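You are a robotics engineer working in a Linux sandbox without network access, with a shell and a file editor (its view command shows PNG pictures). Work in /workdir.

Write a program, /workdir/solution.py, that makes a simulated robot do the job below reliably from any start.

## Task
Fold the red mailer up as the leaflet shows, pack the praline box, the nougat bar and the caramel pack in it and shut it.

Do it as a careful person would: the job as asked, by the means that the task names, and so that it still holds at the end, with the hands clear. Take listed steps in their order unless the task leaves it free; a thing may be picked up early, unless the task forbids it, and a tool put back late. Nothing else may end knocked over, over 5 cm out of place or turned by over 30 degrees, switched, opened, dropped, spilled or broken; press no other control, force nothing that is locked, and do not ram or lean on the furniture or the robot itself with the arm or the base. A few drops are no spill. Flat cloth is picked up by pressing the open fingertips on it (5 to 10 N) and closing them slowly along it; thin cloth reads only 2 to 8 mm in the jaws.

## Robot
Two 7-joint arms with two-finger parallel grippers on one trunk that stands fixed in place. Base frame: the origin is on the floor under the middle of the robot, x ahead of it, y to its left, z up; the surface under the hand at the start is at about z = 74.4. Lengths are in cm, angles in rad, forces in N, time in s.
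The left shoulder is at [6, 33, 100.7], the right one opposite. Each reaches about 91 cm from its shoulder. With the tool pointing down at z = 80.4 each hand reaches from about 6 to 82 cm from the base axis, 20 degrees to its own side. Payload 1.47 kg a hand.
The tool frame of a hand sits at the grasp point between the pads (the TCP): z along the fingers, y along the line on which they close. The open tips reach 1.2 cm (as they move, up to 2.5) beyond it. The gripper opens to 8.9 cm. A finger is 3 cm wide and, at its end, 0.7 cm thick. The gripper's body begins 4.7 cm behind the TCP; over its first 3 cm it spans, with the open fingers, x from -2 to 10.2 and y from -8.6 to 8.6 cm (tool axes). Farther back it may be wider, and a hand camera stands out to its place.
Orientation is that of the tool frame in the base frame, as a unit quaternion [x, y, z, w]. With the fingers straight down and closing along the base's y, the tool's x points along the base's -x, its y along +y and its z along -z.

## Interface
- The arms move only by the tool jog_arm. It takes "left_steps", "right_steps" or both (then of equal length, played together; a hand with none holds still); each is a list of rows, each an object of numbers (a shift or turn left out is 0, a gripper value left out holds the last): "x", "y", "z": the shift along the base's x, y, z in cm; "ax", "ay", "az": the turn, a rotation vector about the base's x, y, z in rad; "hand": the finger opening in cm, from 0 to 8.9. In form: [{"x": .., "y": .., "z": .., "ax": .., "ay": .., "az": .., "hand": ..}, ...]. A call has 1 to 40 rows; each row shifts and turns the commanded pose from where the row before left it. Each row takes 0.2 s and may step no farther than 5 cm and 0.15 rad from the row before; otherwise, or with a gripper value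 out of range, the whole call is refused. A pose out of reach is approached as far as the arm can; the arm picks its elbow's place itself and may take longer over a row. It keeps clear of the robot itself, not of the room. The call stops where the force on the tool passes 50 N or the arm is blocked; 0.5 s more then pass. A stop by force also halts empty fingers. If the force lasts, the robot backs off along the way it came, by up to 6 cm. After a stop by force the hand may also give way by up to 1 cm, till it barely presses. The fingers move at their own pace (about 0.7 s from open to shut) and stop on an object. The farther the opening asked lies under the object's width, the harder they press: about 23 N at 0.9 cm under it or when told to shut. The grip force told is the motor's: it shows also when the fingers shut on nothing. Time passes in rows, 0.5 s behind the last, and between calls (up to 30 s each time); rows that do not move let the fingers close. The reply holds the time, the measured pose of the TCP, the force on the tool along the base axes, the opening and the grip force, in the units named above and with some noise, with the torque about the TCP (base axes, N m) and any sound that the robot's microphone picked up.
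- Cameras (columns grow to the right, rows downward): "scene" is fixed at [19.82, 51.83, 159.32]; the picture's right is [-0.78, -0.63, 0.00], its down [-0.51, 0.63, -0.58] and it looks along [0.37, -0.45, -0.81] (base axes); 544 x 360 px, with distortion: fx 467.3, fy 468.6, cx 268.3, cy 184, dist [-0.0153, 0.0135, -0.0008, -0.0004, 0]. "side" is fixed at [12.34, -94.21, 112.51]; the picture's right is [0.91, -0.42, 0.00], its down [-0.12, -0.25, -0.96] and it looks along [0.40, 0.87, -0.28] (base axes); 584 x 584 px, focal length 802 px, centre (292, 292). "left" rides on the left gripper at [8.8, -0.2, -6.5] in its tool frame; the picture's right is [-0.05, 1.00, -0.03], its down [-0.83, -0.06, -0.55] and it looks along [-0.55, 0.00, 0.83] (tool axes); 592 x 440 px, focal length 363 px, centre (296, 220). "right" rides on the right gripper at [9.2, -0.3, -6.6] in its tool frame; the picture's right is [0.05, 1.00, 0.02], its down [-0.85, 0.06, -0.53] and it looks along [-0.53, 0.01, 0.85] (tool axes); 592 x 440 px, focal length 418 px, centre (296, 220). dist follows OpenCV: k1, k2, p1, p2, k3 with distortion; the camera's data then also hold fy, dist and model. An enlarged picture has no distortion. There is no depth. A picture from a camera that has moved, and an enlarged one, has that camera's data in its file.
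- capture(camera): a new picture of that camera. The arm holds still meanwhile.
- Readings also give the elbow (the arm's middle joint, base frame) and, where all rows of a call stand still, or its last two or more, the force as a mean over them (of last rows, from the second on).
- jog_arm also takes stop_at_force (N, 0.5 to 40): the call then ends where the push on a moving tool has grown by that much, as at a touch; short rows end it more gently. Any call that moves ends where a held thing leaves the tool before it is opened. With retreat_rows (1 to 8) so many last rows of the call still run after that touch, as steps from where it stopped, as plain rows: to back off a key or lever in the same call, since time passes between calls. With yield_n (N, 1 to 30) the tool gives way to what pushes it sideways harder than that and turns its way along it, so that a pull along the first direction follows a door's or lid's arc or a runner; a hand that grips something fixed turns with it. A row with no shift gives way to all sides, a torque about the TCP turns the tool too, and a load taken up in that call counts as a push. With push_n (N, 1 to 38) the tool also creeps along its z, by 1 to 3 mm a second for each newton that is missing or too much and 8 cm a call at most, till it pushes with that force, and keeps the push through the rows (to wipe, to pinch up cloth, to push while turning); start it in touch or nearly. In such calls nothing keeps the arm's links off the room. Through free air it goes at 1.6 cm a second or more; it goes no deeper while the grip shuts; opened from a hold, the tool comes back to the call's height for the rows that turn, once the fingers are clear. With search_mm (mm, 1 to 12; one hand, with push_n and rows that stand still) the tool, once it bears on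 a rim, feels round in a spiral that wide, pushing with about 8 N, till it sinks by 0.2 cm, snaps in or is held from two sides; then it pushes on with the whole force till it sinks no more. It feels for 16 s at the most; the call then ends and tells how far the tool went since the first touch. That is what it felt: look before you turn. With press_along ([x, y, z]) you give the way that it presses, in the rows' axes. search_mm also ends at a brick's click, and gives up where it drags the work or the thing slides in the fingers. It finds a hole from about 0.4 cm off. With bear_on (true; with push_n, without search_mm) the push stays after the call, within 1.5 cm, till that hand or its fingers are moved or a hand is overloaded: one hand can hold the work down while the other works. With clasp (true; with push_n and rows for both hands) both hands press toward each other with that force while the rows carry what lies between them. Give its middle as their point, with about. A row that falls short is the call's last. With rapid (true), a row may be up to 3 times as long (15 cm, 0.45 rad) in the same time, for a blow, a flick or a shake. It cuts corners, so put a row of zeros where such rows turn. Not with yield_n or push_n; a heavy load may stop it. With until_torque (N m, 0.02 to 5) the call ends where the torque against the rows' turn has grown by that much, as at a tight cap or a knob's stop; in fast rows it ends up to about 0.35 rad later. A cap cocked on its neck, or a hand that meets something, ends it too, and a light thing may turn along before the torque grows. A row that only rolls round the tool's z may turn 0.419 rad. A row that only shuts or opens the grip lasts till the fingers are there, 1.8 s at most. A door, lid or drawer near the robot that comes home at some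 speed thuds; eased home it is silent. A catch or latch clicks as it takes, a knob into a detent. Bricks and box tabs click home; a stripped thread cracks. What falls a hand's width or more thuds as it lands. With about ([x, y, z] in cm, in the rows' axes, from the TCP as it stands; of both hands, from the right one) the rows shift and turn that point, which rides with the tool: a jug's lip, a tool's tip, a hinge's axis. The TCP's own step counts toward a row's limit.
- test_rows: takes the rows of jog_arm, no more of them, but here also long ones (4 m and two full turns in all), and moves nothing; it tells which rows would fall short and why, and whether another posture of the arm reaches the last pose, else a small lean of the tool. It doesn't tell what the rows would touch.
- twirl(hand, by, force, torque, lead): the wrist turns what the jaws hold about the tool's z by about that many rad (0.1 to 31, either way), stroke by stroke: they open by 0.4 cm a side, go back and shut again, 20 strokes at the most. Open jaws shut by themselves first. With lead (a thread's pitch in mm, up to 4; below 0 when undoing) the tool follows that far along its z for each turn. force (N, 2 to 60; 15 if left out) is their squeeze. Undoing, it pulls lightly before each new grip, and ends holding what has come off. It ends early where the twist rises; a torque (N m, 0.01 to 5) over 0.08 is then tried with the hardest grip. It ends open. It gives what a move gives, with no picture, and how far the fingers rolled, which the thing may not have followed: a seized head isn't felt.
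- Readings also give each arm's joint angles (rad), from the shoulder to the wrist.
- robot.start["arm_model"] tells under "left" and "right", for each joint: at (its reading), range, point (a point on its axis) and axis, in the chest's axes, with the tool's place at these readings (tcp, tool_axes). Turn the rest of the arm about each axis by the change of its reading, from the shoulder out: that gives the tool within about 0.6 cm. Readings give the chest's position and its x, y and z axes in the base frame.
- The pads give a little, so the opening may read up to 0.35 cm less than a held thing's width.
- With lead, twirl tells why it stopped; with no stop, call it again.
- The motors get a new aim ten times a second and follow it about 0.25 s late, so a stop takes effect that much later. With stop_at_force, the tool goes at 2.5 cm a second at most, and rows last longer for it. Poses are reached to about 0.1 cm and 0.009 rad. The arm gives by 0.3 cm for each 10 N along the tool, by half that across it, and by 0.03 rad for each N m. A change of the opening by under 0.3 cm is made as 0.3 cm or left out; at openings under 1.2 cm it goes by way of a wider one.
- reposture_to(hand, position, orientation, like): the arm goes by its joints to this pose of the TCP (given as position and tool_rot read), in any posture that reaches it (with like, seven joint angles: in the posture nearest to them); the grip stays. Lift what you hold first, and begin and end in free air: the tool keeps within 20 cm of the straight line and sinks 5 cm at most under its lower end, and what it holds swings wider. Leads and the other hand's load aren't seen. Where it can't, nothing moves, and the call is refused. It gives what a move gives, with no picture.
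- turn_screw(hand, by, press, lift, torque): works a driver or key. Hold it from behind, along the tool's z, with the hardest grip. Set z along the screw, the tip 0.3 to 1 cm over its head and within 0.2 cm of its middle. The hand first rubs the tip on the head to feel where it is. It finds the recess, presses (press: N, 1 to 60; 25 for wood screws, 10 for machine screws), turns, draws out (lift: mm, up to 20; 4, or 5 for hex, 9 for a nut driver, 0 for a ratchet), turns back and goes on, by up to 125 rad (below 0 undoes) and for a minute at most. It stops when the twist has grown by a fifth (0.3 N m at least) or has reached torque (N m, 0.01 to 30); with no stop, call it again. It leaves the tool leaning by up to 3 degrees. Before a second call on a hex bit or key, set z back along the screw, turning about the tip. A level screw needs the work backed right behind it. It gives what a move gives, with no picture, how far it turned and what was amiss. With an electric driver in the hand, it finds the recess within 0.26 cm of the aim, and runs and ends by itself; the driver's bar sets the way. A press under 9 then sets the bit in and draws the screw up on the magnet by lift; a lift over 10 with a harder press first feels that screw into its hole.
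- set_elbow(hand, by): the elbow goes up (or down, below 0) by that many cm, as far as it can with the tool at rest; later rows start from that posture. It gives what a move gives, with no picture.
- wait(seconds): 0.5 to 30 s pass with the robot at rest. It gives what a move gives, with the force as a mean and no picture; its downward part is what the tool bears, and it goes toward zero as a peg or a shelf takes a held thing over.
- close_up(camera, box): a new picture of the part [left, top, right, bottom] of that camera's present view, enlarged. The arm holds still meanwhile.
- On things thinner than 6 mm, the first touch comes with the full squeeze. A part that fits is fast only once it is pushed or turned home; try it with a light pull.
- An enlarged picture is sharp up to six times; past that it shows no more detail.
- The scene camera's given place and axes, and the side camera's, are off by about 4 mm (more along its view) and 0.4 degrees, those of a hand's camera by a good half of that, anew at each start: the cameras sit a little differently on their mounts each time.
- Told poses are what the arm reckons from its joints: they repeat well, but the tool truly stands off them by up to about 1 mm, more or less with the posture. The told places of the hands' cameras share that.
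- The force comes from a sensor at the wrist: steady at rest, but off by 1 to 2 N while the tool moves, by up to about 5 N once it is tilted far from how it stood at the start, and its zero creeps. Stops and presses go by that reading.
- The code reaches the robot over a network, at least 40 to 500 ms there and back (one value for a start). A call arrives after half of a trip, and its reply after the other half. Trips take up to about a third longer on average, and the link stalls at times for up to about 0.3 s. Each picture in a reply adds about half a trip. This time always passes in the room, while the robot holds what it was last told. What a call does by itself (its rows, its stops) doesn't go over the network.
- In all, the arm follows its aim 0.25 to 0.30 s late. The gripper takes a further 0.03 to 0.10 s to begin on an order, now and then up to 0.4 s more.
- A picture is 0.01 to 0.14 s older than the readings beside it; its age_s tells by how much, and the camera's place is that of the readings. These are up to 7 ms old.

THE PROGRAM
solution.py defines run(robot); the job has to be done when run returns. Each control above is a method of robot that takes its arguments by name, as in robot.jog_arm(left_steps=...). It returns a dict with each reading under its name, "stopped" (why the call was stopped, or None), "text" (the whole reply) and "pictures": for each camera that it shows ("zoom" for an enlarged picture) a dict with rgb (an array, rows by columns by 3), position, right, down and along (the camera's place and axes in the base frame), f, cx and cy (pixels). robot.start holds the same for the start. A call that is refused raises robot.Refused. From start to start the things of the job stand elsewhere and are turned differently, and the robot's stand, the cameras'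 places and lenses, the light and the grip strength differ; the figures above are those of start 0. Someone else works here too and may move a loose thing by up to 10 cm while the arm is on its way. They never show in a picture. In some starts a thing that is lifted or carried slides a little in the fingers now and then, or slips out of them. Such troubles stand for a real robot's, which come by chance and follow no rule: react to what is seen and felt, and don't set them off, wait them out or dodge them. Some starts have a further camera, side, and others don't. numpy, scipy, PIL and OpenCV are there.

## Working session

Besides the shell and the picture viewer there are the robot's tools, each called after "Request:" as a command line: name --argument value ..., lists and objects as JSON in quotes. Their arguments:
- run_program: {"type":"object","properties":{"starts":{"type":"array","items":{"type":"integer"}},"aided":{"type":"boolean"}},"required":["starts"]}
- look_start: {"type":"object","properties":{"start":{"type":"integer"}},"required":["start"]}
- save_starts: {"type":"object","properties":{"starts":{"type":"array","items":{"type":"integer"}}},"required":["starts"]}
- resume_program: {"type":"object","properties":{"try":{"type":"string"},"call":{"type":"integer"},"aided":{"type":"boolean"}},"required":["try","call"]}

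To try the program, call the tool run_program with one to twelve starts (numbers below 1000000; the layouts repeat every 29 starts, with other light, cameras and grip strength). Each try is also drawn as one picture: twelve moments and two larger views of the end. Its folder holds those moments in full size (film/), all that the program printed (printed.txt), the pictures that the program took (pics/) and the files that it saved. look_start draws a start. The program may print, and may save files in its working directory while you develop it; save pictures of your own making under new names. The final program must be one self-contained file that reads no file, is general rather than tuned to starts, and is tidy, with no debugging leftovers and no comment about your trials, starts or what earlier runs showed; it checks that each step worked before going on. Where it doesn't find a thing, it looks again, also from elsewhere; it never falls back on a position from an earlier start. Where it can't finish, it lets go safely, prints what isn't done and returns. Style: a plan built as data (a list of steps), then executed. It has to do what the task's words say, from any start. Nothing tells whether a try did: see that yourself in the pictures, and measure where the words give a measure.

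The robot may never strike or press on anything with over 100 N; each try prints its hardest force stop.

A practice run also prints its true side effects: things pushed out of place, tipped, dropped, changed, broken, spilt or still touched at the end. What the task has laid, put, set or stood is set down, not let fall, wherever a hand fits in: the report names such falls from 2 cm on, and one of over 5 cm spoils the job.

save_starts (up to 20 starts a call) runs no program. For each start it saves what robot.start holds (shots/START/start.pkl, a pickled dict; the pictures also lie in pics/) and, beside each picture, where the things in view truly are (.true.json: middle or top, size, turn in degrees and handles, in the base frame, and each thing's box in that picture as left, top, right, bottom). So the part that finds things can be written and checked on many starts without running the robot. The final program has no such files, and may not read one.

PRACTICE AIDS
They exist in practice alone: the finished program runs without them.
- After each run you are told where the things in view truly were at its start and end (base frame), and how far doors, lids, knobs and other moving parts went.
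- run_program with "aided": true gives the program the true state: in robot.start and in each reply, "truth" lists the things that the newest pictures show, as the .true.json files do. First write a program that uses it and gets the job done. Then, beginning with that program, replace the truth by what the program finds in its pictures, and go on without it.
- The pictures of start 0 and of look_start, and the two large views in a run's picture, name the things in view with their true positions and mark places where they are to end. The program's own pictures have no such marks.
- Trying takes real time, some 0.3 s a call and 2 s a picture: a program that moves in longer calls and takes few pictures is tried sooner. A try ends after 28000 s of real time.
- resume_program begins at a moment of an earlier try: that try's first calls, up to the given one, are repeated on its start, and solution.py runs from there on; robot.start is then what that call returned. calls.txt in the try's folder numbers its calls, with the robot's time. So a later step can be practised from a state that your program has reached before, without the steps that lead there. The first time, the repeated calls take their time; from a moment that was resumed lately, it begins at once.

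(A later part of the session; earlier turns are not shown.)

```bash
cd /workdir && sed -n 420,604p dev/fold.py && cat dev/plan.py dev/stub.py
```

```text
        point = fold + 4.8 * (cos(t) * W - sin(t) * out) + CARD / 2 * (cos(t) * out + sin(t) * W)
        point += np.interp(t, (70, 110, 180), (0.65, 0, -0.5)) * out
        return pad_at(point, axes, 6 if t < 90 else np.interp(t, (90, 115), (10.6, 9.5)) - point @ out, -out)

    return [pad_at((1.6, 19.5 * h, 10.5), axes, 6, -out)] + [at(t) for t in np.linspace(30, 180, 26)]


def rocked(h, pose, angle):
    return swung(pose, vec(0, 8.94 * h, 4), h * U, angle)


def roll_and_rock(h):
    roll = roll_stroke(h)
    return roll[:1] + roll[1::5] + [rocked(h, roll[-1], 5), roll[-1]]


def roll_side(job, h, how):
    """Rolls the inner wall over the ears with one finger, the other backing the outer wall, and presses it home."""
    job.holds[-h] = how
    how(job, -h)
    job.travel(h, *roll_and_rock(h))
    job.move(h, roll_stroke(h), 1)
    st(job, 'rolled', h)
    job.grip(h, 1.0)
    heard, lean = job.clicks, 0
    for angle, force in ((0, 14), (0, 14), (5, 12), (5, 28), (6, 34), (8, 38), (3, 38), (6, 38)):
        if job.clicks == heard:
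            job.push(h, rocked(h, job.shifted(h), angle - lean), force)
            st(job, 'press %d %.2f' % (angle, job.place(h)[2]), h)
            lean = angle
    if job.clicks == heard:
        job.push(h, job.shifted(h), 4)
        job.touch(h, -2.5 * W, 38, 0.07)
        st(job, 'hardest %.2f' % job.place(h)[2], h)
    job.push(h, rocked(h, job.shifted(h), -lean), 30)
    st(job, 'home %.2f' % job.place(h)[2], h)
    job.move(h, [job.shifted(h, W, 3)], 0.5)
    job.move(h, [job.shifted(h, 8 * W)])
    job.raised.add(("side", h))
    for hand in (h, -h):
        park(job, hand)
    require(job.look(h, 0.8), "the side wall springs open again")


# ---------------------------------------------------------------- packing

def find_sweet(job, h, sweet):
    """Looks the table over, then measures the sweet from close above; other spots get round any glare."""
    for spot in ((0, -32), (12, -20), (-12, -40), (12, -44), (-10, -18), (6, -4)):
        hover(job, h, job.frame.from_base(WORKPLACE.to_base((*spot, 0))), 55)
        if rough := spot_sweet(job.view(h), job.frame, sweet, 1):
            inward = heading(bearing(job.shoulder(h) - rough[0]))
            for aside in (0 * U, 9 * inward, 9 * np.cross(W, inward), -9 * np.cross(W, inward)):
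                hover(job, h, rough[0] + aside, 30)
                if top := spot_sweet(job.view(h), job.frame, sweet, 0.35):
                    st(job, 'item %s %.0f %.2f %.2f' % (job.frame.to_base(top[0])[:2], bearing(top[1]) + job.frame.yaw, *top[2:]))
                    return top
    raise Trouble("it is not to be seen")


def carry_stroke(middle, axis, width, along, goal, way):
    """From the grasp low over the table, turning clear of the box, then over the rim and down to the goal."""
    turning, lean, longer, sign = way
    axes = leaning(sign * axis, lean)
    grasp = tips_at(middle + (0.5 + 1.25 * abs(sin(lean))) * W, axes, width)[0]
    angle = (bearing(along) - bearing(sign * axis) + 180) % 360 - 180
    angle -= longer * 360 * np.sign(angle)
    clear = vec(grasp[0] if turning is None else turning, np.clip(grasp[1], -40, -29), 6.5)
    place = goal + turn(W, angle) @ (grasp - middle)
    return ([(point, axes, None) for point in (grasp, vec(*grasp[:2], 6.5))]
            + [(clear, turn(W, t) @ axes, None) for t in np.linspace(0, angle, 4)]
            + [(point, leaning(along, lean), None) for point in
               (vec(place[0], -23, 6.5), vec(place[0], -19, 11.5), vec(*place[:2], 11.5), place)])


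def set_down(job, h, pose, width):
    job.descend(h, (pose[0] + 0.9 * W, *pose[1:]))
    job.carrying = False
    require(job.touch(h, -(pose[0][2] - 0.5) * W, 2), "it does not come to rest")
    st(job, 'laid %.2f' % (job.place(h)[2] - pose[0][2]), h)
    job.grip(h, width + 0.7)
    job.move(h, [job.shifted(h, 9 * W)], 1.5)


def is_packed(job, h, sweet, goal):
    locate(job, h)
    view = job.view(h)
    share = job.share(view, wrapping(view, sweet), grid((-5, 4), (-3, 8), goal[2] + SWEET_HEIGHT, 0.2))
    st(job, 'packed %.2f' % share)
    return share > 0.06


def pack(job, sweet, along, goal, leans):
    """Lays a sweet on the pile in the box, lengthwise along the given way; if it sits badly, it is put back."""
    h = RIGHT
    park(job, -h)
    if is_packed(job, h, sweet, goal):
        return
    middle, axis, length, width = find_sweet(job, h, sweet)
    axis = axis * np.sign(axis @ middle)
    stroke = partial(carry_stroke, middle, axis, width, along, goal)
    signs = [sign for sign in (1, -1) if sign > 0 or np.any(np.abs(middle - 11 * axis)[:2] > (11, 18))]
    way = job.easiest(itertools.product((None, 8, 18), leans, (0, 1), signs), lambda way: [(h, stroke(way))])
    pick, *carry, put = stroke(way)
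    job.travel(h, (*pick[:2], width + 1.8), *carry, put)
    held = job.grip(h, width - 0.7)
    st(job, 'picked', h)
    require(abs(held - width) < 0.5, "it is not between the fingers")
    job.carrying = True
    job.move(h, carry)
    under = job.frame.to_base(goal + carry[-1][0] - put[0])
    slid = overhang(job.view(h), sweet, under, job.frame.axes @ along) - length / 2
    st(job, 'slid %.2f' % slid, h)
    known = job.frame
    if job.look(-h) and job.frame.distance(known) < 0.6:
        job.frame = known
    shift = -slid * along * (abs(slid) > 0.3)
    job.move(h, [(carry[-1][0] + shift, *put[1:])])
    if abs(slid) > 1.6 or job.move(h, [(put[0] + shift + 1.2 * W, *put[1:])], 0.5, stop_at_force=5):
        job.move(h, carry[::-1])
        set_down(job, h, pick, width)
        raise Trouble("it does not go into the box")
    set_down(job, h, (put[0] + shift, *put[1:]), width)
    require(is_packed(job, h, sweet, goal), "it is not in the box")


# ---------------------------------------------------------------- the lid

def hook(h, u, w, lean=-8, v=2.8):
    """The shut fingers with the corner of their tips that faces the lid at this place."""
    axes = facing(U, lean, np.interp(w, (9, 20), (10, 35)) * h)
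    return tips_at(vec(u, v * h, w) - 1.4 * axes[:, 0], axes, 0)


def lid_strokes(h):
    """Laying the lid down; then bending the tuck over the front wall and lifting it over the rim."""
    arc = [on_arc(LID_CREASE + vec(2.8, 0, 0.6), U, *at)[::2] for at in np.linspace((15.5, 85), (16.3, 140), 7)]
    lay = (11, 26), (11, 22.7), *arc, (-6.5, 15.7), (-8.2, 9.3, -8, 0)
    bend = ((-9.5, 5.6, -8, 0), (-9.5, 1.3, -4, 0), (-8, 1.4, 0, 0), (-6.9, 2.4, 0, 0), (-6.8, 5, 4, 1.4),
            (-6.6, 8, 7), (-4.7, 8, 6))
    return [hook(h, *at) for at in lay], [hook(h, *at) for at in bend]


def on_lid(h, angle):
    return tips_at(on_arc(LID_CREASE, U, 7, 90 + angle) + vec(0.7, 4.5 * h, 0.65), facing(h * V, v=25 * h), 0)


def shut_lid(job, h):
    """One hand guides the tuck in behind the front wall, like a shoehorn, while the other presses the lid down."""
    def press(first, last):
        arc = [on_lid(-h, t) for t in np.linspace(first, last, 6)]
        require(not job.move(-h, arc, 0.5, stop_at_force=15), "the lid sticks")
        st(job, 'pressed to %d' % last, -h, h)

    hold(job, -h, hold_beside_lid)
    lay, bend = lid_strokes(h)
    job.travel(h, *lay, *bend)
    require(not job.move(h, lay, 1.5, stop_at_force=7), "a wing catches on the rim")
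    st(job, 'down', h, -h)
    job.push(-h, swung(job.shifted(-h), vec(0, -9.45 * h, RIM), -h * U, 14), 9, stay=True)
    job.bear_down(-h, 30)
    st(job, 'firm', h, -h)
    require(not job.move(h, bend, 0.3, stop_at_force=25), "the tuck does not bend")
    st(job, 'bent %s' % job.place(h), h, -h)
    require(job.touch(h, -1.5 * W), "the front wall is not under the finger")
    job.bear_down(h, 15)
    st(job, 'horn %s' % job.place(h), h)
    del job.holds[-h]
    job.travel(-h, on_lid(-h, 35), on_lid(-h, 90))
    press(35, 50)
    job.push(h, swung(job.shifted(h), vec(-5.9, 0, RIM), V, -10), 15, stay=True)
    st(job, 'tilted', h, -h)
    press(50, 69)
    job.move(h, [job.shifted(h, vec(0, 0, 1.2)), job.shifted(h, vec(-3, 0, 3))], 0.5)
    park(job, h)
    press(69, 86)
    job.touch(-h, -1.3 * W, 7)
    st(job, 'home %.2f' % (job.place(-h)[2] - on_lid(-h, 90)[0][2]), -h)
    job.wait(10)
    park(job, -h)
    for hand in NAME:
        require(job.look(hand, 0.8), "the tuck is not inside")
    view = job.view(h)
    st(job, 'gape %.2f' % job.share(view, view.red > RED, grid((-5, -1), (10.2, 10.8), RIM, 0.2) * (1, -h, 1)))
    require(job.share(view, view.red > RED, grid((-5, -1), (10.2, 10.8), RIM, 0.2) * (1, -h, 1)) < 0.3, "the lid gapes")

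# ---------------------------------------------------------------- the plan

PLAN = [
    ("find the flat mailer", find_blank, ()),
    ("bring it within reach", place_blank, ()),
    ("raise the front wall", raise_wall, (FRONT,)),
    ("raise the back wall", raise_wall, (BACK,)),
    ("fold the right back ear in", fold_ear, (RIGHT, BACK)),
    ("fold the right front ear in", fold_ear, (RIGHT, FRONT)),
    ("fold the left back ear in", fold_ear, (LEFT, BACK)),
    ("fold the left front ear in", fold_ear, (LEFT, FRONT)),
    ("raise the left side wall", raise_side, (LEFT, hold_base)),
    ("roll the left inner wall in", roll_side, (LEFT, hold_ears)),
    ("raise the right side wall", raise_side, (RIGHT, hold_floor)),
    ("roll the right inner wall in", roll_side, (RIGHT, hold_rim)),
    ("pack the praline box", pack, (Sweet("blue", 10, 5.4), -U, vec(0.25, 0, 0.3), (12,))),
    ("pack the nougat bar", pack, (Sweet("yellow", 11, 3.5), -V, vec(-1.1, 0, 1.9), (0, 10, -10, 20, -20))),
    ("pack the caramel pack", pack, (Sweet("green", 8.6, 4.6), -V, vec(-1.1, 0, 3.5), (0, 10, -10, 20, -20))),
    ("fold the left wing in", fold_wing, (LEFT,)),
    ("fold the right wing in", fold_wing, (RIGHT,)),
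    ("shut the lid", shut_lid, (RIGHT,)),
]


def stand_back(job):
    """Lets go of whatever is held and takes both hands out of the way."""
    job.carrying, job.holds = False, {}
    for h in sorted(NAME, key=lambda h: -job.place(h)[2]):
        for action in (release, park):
            try:
                action(job, h)
            except (Trouble, job.robot.Refused) as trouble:
                print(f"The {NAME[h]} hand could not stand back: {trouble}")


def attempt(job, what, step, arguments):
    for _ in range(TRIES):
        try:
            st(job, '==' + what)
            step(job, *arguments)
            return True
        except (Trouble, job.robot.Refused) as trouble:
            st(job, 'TROUBLE %s' % trouble, LEFT, RIGHT)
            print(f"Could not {what}: {trouble}")
            stand_back(job)
    return False


def run(robot):
    job = Job(robot)
    for done, step in enumerate(PLAN):
        if not attempt(job, *step):
            print("Not done:", "; ".join(what for what, _, _ in PLAN[done:]))
            return
    print("The mailer is folded, packed and shut.")
import pickle,builtins,traceback
np.set_printoptions(precision=2,suppress=True,linewidth=200)
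_f=open('log.txt','w')
def log(*k): builtins.print(*k,file=_f,flush=True)
MODEL={'left': {'at': [0.65956, -0.14137, 0.05306, 1.85598, 0.00716, 1.42576, -2.43107], 'range': [[-3.05433, 3.05433], [-2.02458, 2.05949], [-3.05433, 3.05433], [-0.05236, 3.15905], [-3.05433, 3.05433], [-1.65806, 3.10669], [-3.05433, 3.05433]], 'point': [[6.0, 33.0, 0.0], [6.0, 33.0, 0.0], [2.74, 35.53, 29.01], [6.67, 32.13, 29.75], [33.15, 9.24, 32.5], [33.15, 9.24, 32.5], [38.92, 4.27, 22.81]], 'axis': [[0.0, 0.0, -1.0], [0.6128, 0.7903, 0.0], [0.1114, -0.0864, -0.99], [0.6534, 0.7569, 0.0075], [-0.7498, 0.6459, 0.1434], [0.6527, 0.7576, 0.0004], [-0.0012, 0.0005, 1.0]], 'slides': [False, False, False, False, False, False, False], 'tcp': [38.94, 4.27, 7.83], 'tool_axes': [[-1.0, 0.0006, -0.0012], [0.0006, 1.0, -0.0005], [0.0012, -0.0005, -1.0]]}, 'right': {'at': [-1.13307, -0.60772, 0.67911, 2.18864, 0.36861, 1.45805, 2.54836], 'range': [[-3.05433, 3.05433], [-2.02458, 2.05949], [-3.05433, 3.05433], [-0.05236, 3.15905], [-3.05433, 3.05433], [-1.65806, 3.10669], [-3.05433, 3.05433]], 'point': [[6.0, -33.0, 0.0], [6.0, -33.0, 0.0], [-1.09, -17.85, 24.06], [3.32, -19.49, 26.39], [33.8, -36.6, 29.68], [33.8, -36.6, 29.68], [40.1, -40.84, 19.97]], 'axis': [[0.0, 0.0, 1.0], [0.9057, 0.4239, 0.0], [-0.242, 0.5171, 0.821], [0.4861, 0.7969, -0.3586], [0.8247, -0.5541, -0.1135], [0.5577, 0.8301, -0.0007], [-0.0012, 0.0, -1.0]], 'slides': [False, False, False, False, False, False, False], 'tcp': [40.08, -40.84, 4.99], 'tool_axes': [[-1.0, -0.0017, 0.0012], [-0.0017, 1.0, 0.0], [-0.0012, 0.0, -1.0]]}}
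def _T(a):
    a.seen.update({t['name']:t for t in a.reply.get('truth',[])})
    return {t['name']:t for t in a.reply.get('truth',[])}
def ang(a):
    T={''.join(w[0] for w in n.split()[2:]).upper():t['now'] for n,t in _T(a).items() if 'now' in t and 'mailer' in n}
    return ' '.join('%s=%.0f'%(n,T[n]) for n in sorted(T) if abs(T[n])>2.6 and (abs(T[n]-90)>4.6 or n in('L','TF','LLW','RLW')))
def where(a):
    m=_T(a).get('red mailer')
    if not m: return ''
    return '%s %.0f/%.0f'%(a.frame.from_base(m['centre']).round(1),(m['yaw']+90-a.frame.yaw+90)%180-90,m['tilt'])
def st(a,name,*hs,idle=0):
    if name[:2]=='==': a.step=name[2:]; return log('==',a.step,a.robot.n,round(a.reply['t']))
    if name.startswith('TROUBLE'):
        log('  joints',a.joints(1),a.joints(-1),a.place(1),a.place(-1))
        for c in('side','scene'):
            try: a.robot.capture(camera=c)
            except Exception: pass
    if name.startswith(('item','laid','slid')) and a.step[9:] in _T(a):
        t=a.seen[a.step[9:]]; name+=' true %s %s %s'%(t['centre'] if name[0]=='i' else a.frame.from_base(t['centre']).round(1),t['yaw'],t['size'][:2])
    log(' ',name,' '.join('%s F%s w%.2f'%(NAME[h][0],(a.force(h)-idle).round(1),a.width(h)) for h in hs),where(a),ang(a))
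class Spy:
    def __init__(s,r): s.r=r; s.start={'arm_model':MODEL,**r.start}; s.Refused=r.Refused; s.n=0
    def __getattr__(s,k):
        def f(**w):
            rep=getattr(s.r,k)(**w); s.n+=1
            extra=[l[:260] for l in rep['text'].split('\n') if not l.startswith(('t:','left_','right_','chest','left joints','right joints')) and 'as much as was asked' not in l]
            if extra and k!='capture': log('   !',s.n,k,[x.replace('; the commanded pose is now the measured one','').replace('the held thing left the tool','LEFT').replace('stopped in ','') for x in extra],[n[0] for n in w if 'steps' in n],rep.get('left_wrist_force'),rep.get('right_wrist_force'),[(t['centre'][:2],t['yaw']) for t in rep.get('truth',[]) if t['name']=='red mailer'])
            return rep
        return f
Job0=Job
class Job(Job0):
    def __init__(s,robot):
        global JOB; JOB=s
        super().__init__(Spy(robot)); s.seen={}; s.pics=[]; s.step=''; _T(s)
    def joints(s,h): return s.reply[NAME[h]+'_joint angles']
    def view(s,h):
        r=s.robot.capture(camera=NAME[h]); p=dict(r['pictures'][NAME[h]]); s.reply={**s.reply,'truth':r.get('truth',[])}; _T(s)
        s.pics.append(dict(pic=p,h=h,step=s.step,raised=set(s.raised),truth=dict(s.seen),frame=(s.frame.origin,s.frame.yaw),tool=s.measured(h),width=s.width(h),carry=s.carrying,mounts=s.mounts,tables=s.tables,n=s.robot.n))
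        return View(p,s.mounts[h],s.tables.get(h))
def snap(job,*cams):
    for c in cams or ('scene',):
        p=job.robot.capture(camera=c); job.reply={**job.reply,'truth':p.get('truth',[])}; p=p['pictures'][c]
        if c in('left','right'): continue
        d=job.frame.to_base((0,0,6))-p['position']; z=d@p['along']; x=p['cx']+p['f']*(d@p['right'])/z; y=p['cy']+p['f']*(d@p['down'])/z; r=p['f']*17/z
        job.robot.close_up(camera=c,box=[int(max(0,x-r)),int(max(0,y-r*.75)),int(min(p['rgb'].shape[1],x+r)),int(min(p['rgb'].shape[0],y+r*.75))])
run0=run
def guarded(f):
    try: f()
    except Exception: builtins.print('CRASH'); log(traceback.format_exc()[-1200:])
    log('STATE',dict(mounts={h:m.round(4).tolist() for h,m in JOB.mounts.items()},tables={h:np.round(t,2).tolist() for h,t in JOB.tables.items()},z=round(JOB.frame.origin[2],2)))
    pickle.dump(JOB.pics,open('pics.pkl','wb'))
def run(robot): guarded(lambda:run0(robot))
```

```bash
cd /workdir && cat dev/see.py; cat dev/l dev/s dev/mk dev/ed.py dev/e8.py
```

```text
# ---------------------------------------------------------------- seeing the mailer

def traced(*corners):
    """Pairs of close points along edges of the mailer's left half; the card lies to the left of their direction."""
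    return np.array([(a + t * (b - a), a + t * (b - a) + 0.05 * unit(b - a))
                     for a, b in itertools.pairwise(np.array([(*corner, CARD)[:3] for corner in corners]))
                     for t in np.linspace(0, 1, int(np.linalg.norm(b - a) / 0.45) + 2)[1:-1]]).reshape(-1, 2, 3)


def on_side(h, edges):
    return edges if h == LEFT else edges[:, ::-1] * (1, -1, 1)


HALF_BLANK = traced((30.55, 0), (30.55, 6.4), (29.15, 7.75), (23.9, 7.75), (21.5, 14.2), (17.85, 14.2), (14.9, 12.05),
                    (13.5, 10.1), (12.55, 10), (12.4, 12), (11, 14.5), (6.05, 14.5), (6.05, 16.2), (5.65, 16.4),
                    (5.33, 23.6), (-5.33, 23.6), (-5.65, 16.4), (-6.05, 16.2), (-6.05, 14.5), (-11, 14.5),
                    (-12.4, 12), (-12.6, 9.2), (-12.8, 9), (-12.8, 1))
BLANK = np.vstack([on_side(h, HALF_BLANK) for h in NAME])
HALF_BOX = np.vstack([traced((6, 9.45, 3), (6, 9.32, 0.15), (-5.95, 9.32, 0.15), (-5.95, 9.45, RIM)),
                      traced((-5.66, 8, RIM), (-5.66, 1, RIM)), traced((-5.66, -1, RIM), (-5.66, -7, RIM))])


def fixed_edges(raised, h):
    """The edges on that hand's side that do not depend on how far a crease has sprung back."""
    if ("side", h) in raised:
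        return on_side(h, HALF_BOX)
    u, v, _ = HALF_BLANK[:, 0].T
    flat = [(v > 14.6) | (u * end < 0) | (("wall", end) not in raised) for end in (FRONT, BACK)]
    return on_side(h, HALF_BLANK[np.all(flat, 0)])


class View:
    """A hand camera's picture, as logarithms: of its brightness, and of its red and its blue over its green."""

    def __init__(self, picture, mount, table=None):
        logs = np.log(cv2.GaussianBlur(picture["rgb"].astype(np.float32), (0, 0), 0.7) + 6)
        self.light, self.red, self.blue = logs[..., 1], logs[..., 0] - logs[..., 1], logs[..., 2] - logs[..., 1]
        self.position, self.axes = picture["position"], np.transpose([picture[k] for k in ("right", "down", "along")])
        self.focal, self.centre = picture["f"], vec(picture["cx"], picture["cy"])
        self.mount, self.table = mount, table

    def project(self, points):
        local = ((points - self.position) @ self.axes - self.mount[:3]) @ Rot.from_rotvec(self.mount[3:]).as_matrix()
        return self.centre + self.focal * local[..., :2] / np.maximum(local[..., 2:], 1)

    def across(self, edges, offsets):
        """For each edge, the pixels that lie so many cm outside it, and their direction."""
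        pixels = self.project(edges)
        outward = unit(pixels[..., 1, ::-1] - pixels[..., 0, ::-1]) * (-1, 1)
        scale = self.focal / np.linalg.norm(edges[..., :1, :] - self.position, axis=-1, keepdims=True)
        return pixels[..., :1, :] + scale * np.reshape(offsets, (-1, 1)) * outward[..., None, :], outward

    def contrast(self, edges):
        """The share of the edges that have red inside and none outside."""
        inside, outside = np.moveaxis(sample(self.red, self.across(edges, (-1, 1))[0]), -1, 0)
        return np.mean((inside > RED) & (inside - outside > 0.3), -1)

    def surroundings(self, edges):
        """The red and the blue of the lighter half of what lies outside the edges."""
        light, red, blue = (sample(image, self.across(edges, 1.5)[0]) for image in (self.light, self.red, self.blue))
        lit = light > np.nanmedian(light) - 0.2
        return np.median(red[lit]), np.median(blue[lit])

    def borders(self, edges, reach):
        """Where the red ends near each edge: which edges show that, the pixels and the outward directions."""
        pixels, outward = self.across(edges, np.arange(-reach - 0.3, reach + 0.301, 0.02))
        profile = np.clip(sample(self.red, pixels), 0.1, 1.1)
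        fall = -np.nan_to_num(ndimage.gaussian_filter1d(profile, 7, order=1, mode="nearest"))
        best = fall.argmax(1)
        clear = (fall.max(1) > 0.011) & (best >= 15) & (best < fall.shape[1] - 15)
        return clear, pixels[clear, best[clear]], outward[clear]


def sample(image, pixels):
    """The picture's values at these pixels, NaN outside it."""
    return ndimage.map_coordinates(image, np.moveaxis(pixels[..., ::-1], -1, 0), order=1, cval=np.nan)


def search(view, edges, frame, reach, turns):
    """The place on a grid round the frame at which the edges fit the picture best."""
    shifts = np.array(list(itertools.product(*[np.arange(-reach, reach + 0.1, 1.25)] * 2, [0])))
    scores = [view.contrast(frame.moved(0, 0, yaw).to_base(edges[::len(edges) // 80 + 1]) + shifts[:, None, None])
              - 0.004 * np.linalg.norm(shifts, axis=1) - 0.001 * abs(yaw) for yaw in turns]
    i, j = np.unravel_index(np.argmax(scores), np.shape(scores))
    return Frame(frame.origin + shifts[j], frame.yaw + turns[i])


def fit(views, edges, frame, mounts=(), height_doubt=0.0):
    """Lays the edges on the pictures, correcting the given camera mounts; gives the frame and the least share met."""
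    doubts = np.r_[3, 3, 10, height_doubt, np.tile(MOUNT_DOUBT, len(mounts))]

    def adopt(values):
        values = values * doubts
        for mount, value in zip(mounts, values[4:].reshape(-1, 6)):
            mount[:] = value
        return frame.moved(*values[:4])

    def misses(values):
        points = adopt(values).to_base(edges[:, 0])
        return [((view.project(points[clear]) - pixels) * outward).sum(1)
                for view, (clear, pixels, outward) in zip(views, found)]

    def costs(values):
        miss = np.concatenate(misses(values))
        return np.r_[np.sign(miss) * np.sqrt(np.log1p((miss / (3 * reach)) ** 2)), 2 * values]

    best = np.zeros(len(doubts))
    for reach in (2 if mounts else 1.3, 1, 0.6, 0.35, 0.3):
        found = [view.borders(adopt(best).to_base(edges), reach) for view in views]
        best = least_squares(costs, best).x
    place = adopt(best)
    in_sight = [np.isfinite(sample(view.red, view.project(place.to_base(edges[:, 0])))).sum() for view in views]
    return place, min(np.sum(np.abs(miss) < 2) / max(count, 0.7 * len(edges)) for miss, count in zip(misses(best), in_sight))


# ---------------------------------------------------------------- seeing the sweets

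def wrapping(view, sweet):
    """The pixels that have the colour of that sweet's wrapping, judged against the table's."""
    red, blue = view.red - view.table[0], view.blue - view.table[1]
    bright = np.maximum(view.light - np.percentile(view.light, 70), 0)
    return {"blue": (blue - red > 0.3) & (view.blue > -0.17) & (view.red < 0.3),
            "green": (red < -0.16) & (view.red < 0.03) & (view.blue < -0.15),
            "yellow": (0.6 * bright - blue > 0.33) & (view.blue < -0.45) & (np.abs(view.red - 0.27) < 0.33),
            }[sweet.colour].astype(np.float32)


def grid(first, second, height, step):
    return np.stack(np.meshgrid(np.arange(*first, step), np.arange(*second, step), [height]), -1)[:, :, 0]


def top_face(corners, eye):
    """The middle, direction, length and width of a sweet's top, from an outline that may take in its sides."""
    short, long = sorted(np.diff(corners[:3], axis=0), key=np.linalg.norm)
    middle, sizes = corners.mean(0) * (1, 1, 0), []
    for side in (long, short):
        aside, size = (eye - middle) @ unit(side), np.linalg.norm(side)
        flank = max(abs(aside) - size / 2, 0) * SWEET_HEIGHT / (eye[2] - SWEET_HEIGHT)
        middle = middle - np.sign(aside) * flank / 2 * unit(side)
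        sizes.append(size - flank - 0.08)
    return middle, unit(long), *sizes


def spot_sweet(view, frame, sweet, slack):
    """The top face of the patch that looks most like the sweet, or None; the slack is for its proportions."""
    eye = frame.from_base(view.position)
    plane = grid((-45, 45), (-45, 45), SWEET_HEIGHT, 0.1) + eye * (1, 1, 0)
    mask = (sample(wrapping(view, sweet), view.project(frame.to_base(plane))) > 0.5).astype(np.uint8)
    for how, size in ((cv2.MORPH_CLOSE, 5), (cv2.MORPH_OPEN, 9)):
        mask = cv2.morphologyEx(mask, how, cv2.getStructuringElement(cv2.MORPH_ELLIPSE, (size, size)))
        patches, _ = cv2.findContours(mask, cv2.RETR_EXTERNAL, cv2.CHAIN_APPROX_SIMPLE)
        cv2.fillPoly(mask, patches, 1)
    best, least = None, 1.0
    for patch in (patch for patch in patches if cv2.contourArea(patch) > 1000):
        box = cv2.minAreaRect(patch)
        _, _, length, width = top = top_face(plane[0, 0] + 0.1 * np.c_[cv2.boxPoints(box), np.zeros(4)], eye)
        unlike = max(abs(length / sweet.length - 1) / 0.2, abs(length * sweet.width / sweet.length - width) / slack,
                     (1 - cv2.contourArea(patch) / np.prod(box[1])) / 0.3)
        if unlike < least:
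            best, least = top, unlike
    return best


def overhang(view, sweet, middle, along):
    """How far the underside of the sweet in the hand reaches from where its middle should be."""
    strip = grid((1.5, 9), (-1, 1), 0, 0.05)
    share = sample(wrapping(view, sweet), view.project(Frame(middle, bearing(along)).to_base(strip))).mean(0)
    return strip[0, np.nancumsum(share - 0.3).argmax(), 0] + 0.15


class Job(Arms):
    """The arms and their cameras, with what is known of the mailer."""

    def __init__(self, robot):
        super().__init__(robot, WORKPLACE)
        self.mounts, self.tables = {h: np.zeros(6) for h in NAME}, {}
        self.holds, self.raised = {}, set()

    def view(self, h):
        return View(self.robot.capture(camera=NAME[h])["pictures"][NAME[h]], self.mounts[h], self.tables.get(h))

    def look(self, h, share=0.6):
        """Takes the mailer's place from a new picture; tells whether that share of its edges is there."""
        view, edges = self.view(h), fixed_edges(self.raised, h)
        frame, met = fit([view], edges, search(view, edges, self.frame, 12.5, range(-24, 25, 4)))
        if met > share:
            self.frame = frame
        st(self, 'look %s %.2f' % (NAME[h], met))
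        return met > share

    def share(self, view, mask, points):
        """The share of these places that the mask covers in the picture."""
        return np.mean(sample(mask.astype(np.float32), view.project(self.frame.to_base(points))) > 0.5)
#!/bin/bash
cd /workdir; n=${1:-$(ls runs | tail -1 | cut -c1-3)}; for d in runs/${n}*; do echo "#### $d"; grep -v -E "row [23] .left hand.: LEFT.. ..l..|row [23] .right hand.: LEFT.. ..r..|way 0.30 |  (bite|level|top|taken|drawn|look|item) " $d/log.txt | sed -E 's/\[ ?-?0\.[0-2]? +-?0\.[0-2]? +0\.[12]\] -?[01]\/0//' | cut -c1-150; done
#!/usr/bin/env python3
import sys,glob,re,os
n=sys.argv[1] if len(sys.argv)>1 else sorted(os.listdir('/workdir/runs'))[-1][:3]
for d in sorted(glob.glob('/workdir/runs/%s*'%n)):
    t=open(d+'/log.txt').read(); f=lambda p:' '.join(re.findall(p,t))
    rolls=[(re.findall(r'(?:press \d+|hardest)',r),'click' in r) for r in re.findall(r'== roll.*?(?=\n==|\Z)',t,re.S)]
    looks=sorted(re.findall(r'look \w+ (\S+)',t))
    print(d.split('_')[1],'found',f(r'found (\S+ dz \S+)'),'drags',t.count('dragged'),'takes',t.count('taken'),'looks',*looks[:3],'spring',f(r'spring (\S+)'),'rolls',*['%d%s'%(len(a),'c'*c) for a,c in rolls],'slid',f(r'slid (\S+)'),'packed',f(r'packed (0.(?!00)\d+)'),'bent',f(r'bent .*? r F\[ *(\S+)'),'home',f(r'home (-?0\S+)'),'gape',f(r'gape (\S+)'))
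    step=''
    for l in t.split('\n'):
        if l[:2]=='==': step=l
        if 'TROUBLE' in l or 'Error' in l: print('   ',step,l[:230])
#!/bin/bash
cd /workdir/dev; cat core.py see.py fold.py plan.py stub.py $1 > ../solution.py
class Ed:
    def __init__(s,n): s.n='/workdir/dev/%s.py'%n; s.t=open(s.n).read()
    def rep(s,a,b):
        assert s.t.count(a)==1,(s.t.count(a),a)
        s.t=s.t.replace(a,b)
    def between(s,a,b,new):
        i=s.t.index(a); j=s.t.index(b,i) if b else len(s.t); s.t=s.t[:i]+new+s.t[j:]
    def save(s): open(s.n,'w').write(s.t)
def ang(a):
    T={''.join(w[0] for w in n.split()[2:]).upper():t['now'] for n,t in _T(a).items() if 'now' in t and 'mailer' in n}
    return ' '.join('%s=%.1f'%(n,T[n]) for n in KEYS if n in T)
def run(robot):
    global KEYS
    if robot.start['t']>900:
        KEYS=['L','TF']
        job=resumed(robot,74.53); job.holds={LEFT:hold_wall}
        execute(job,PLAN[-1:])
    else:
        KEYS='FW BW LOW LWT LIW LFE LBE'.split()
        job=resumed(robot,74.37); job.holds={}; h=LEFT
        job.bear_down(-h,6)
        job.travel(h, *roll_and_rock(h)); job.move(h, roll_stroke(h), 1); st(job, 'rolled', h); job.grip(h, 1.0)
        job.push(h,job.shifted(h),14); st(job,'p',h)
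        job.rise(-h); st(job,'free',h); lean=0
        for angle, force in ((0, 14), (0, 14), (0,20),(5, 12), (5, 20), (5, 26), (5, 32), (5, 38), (8, 38)):
            if not job.clicks:
                job.push(h, rocked(h, job.shifted(h), angle - lean), force); st(job, 'press %d %.2f' % (angle, job.place(h)[2]), h); lean = angle
        snap(job,'left')
```

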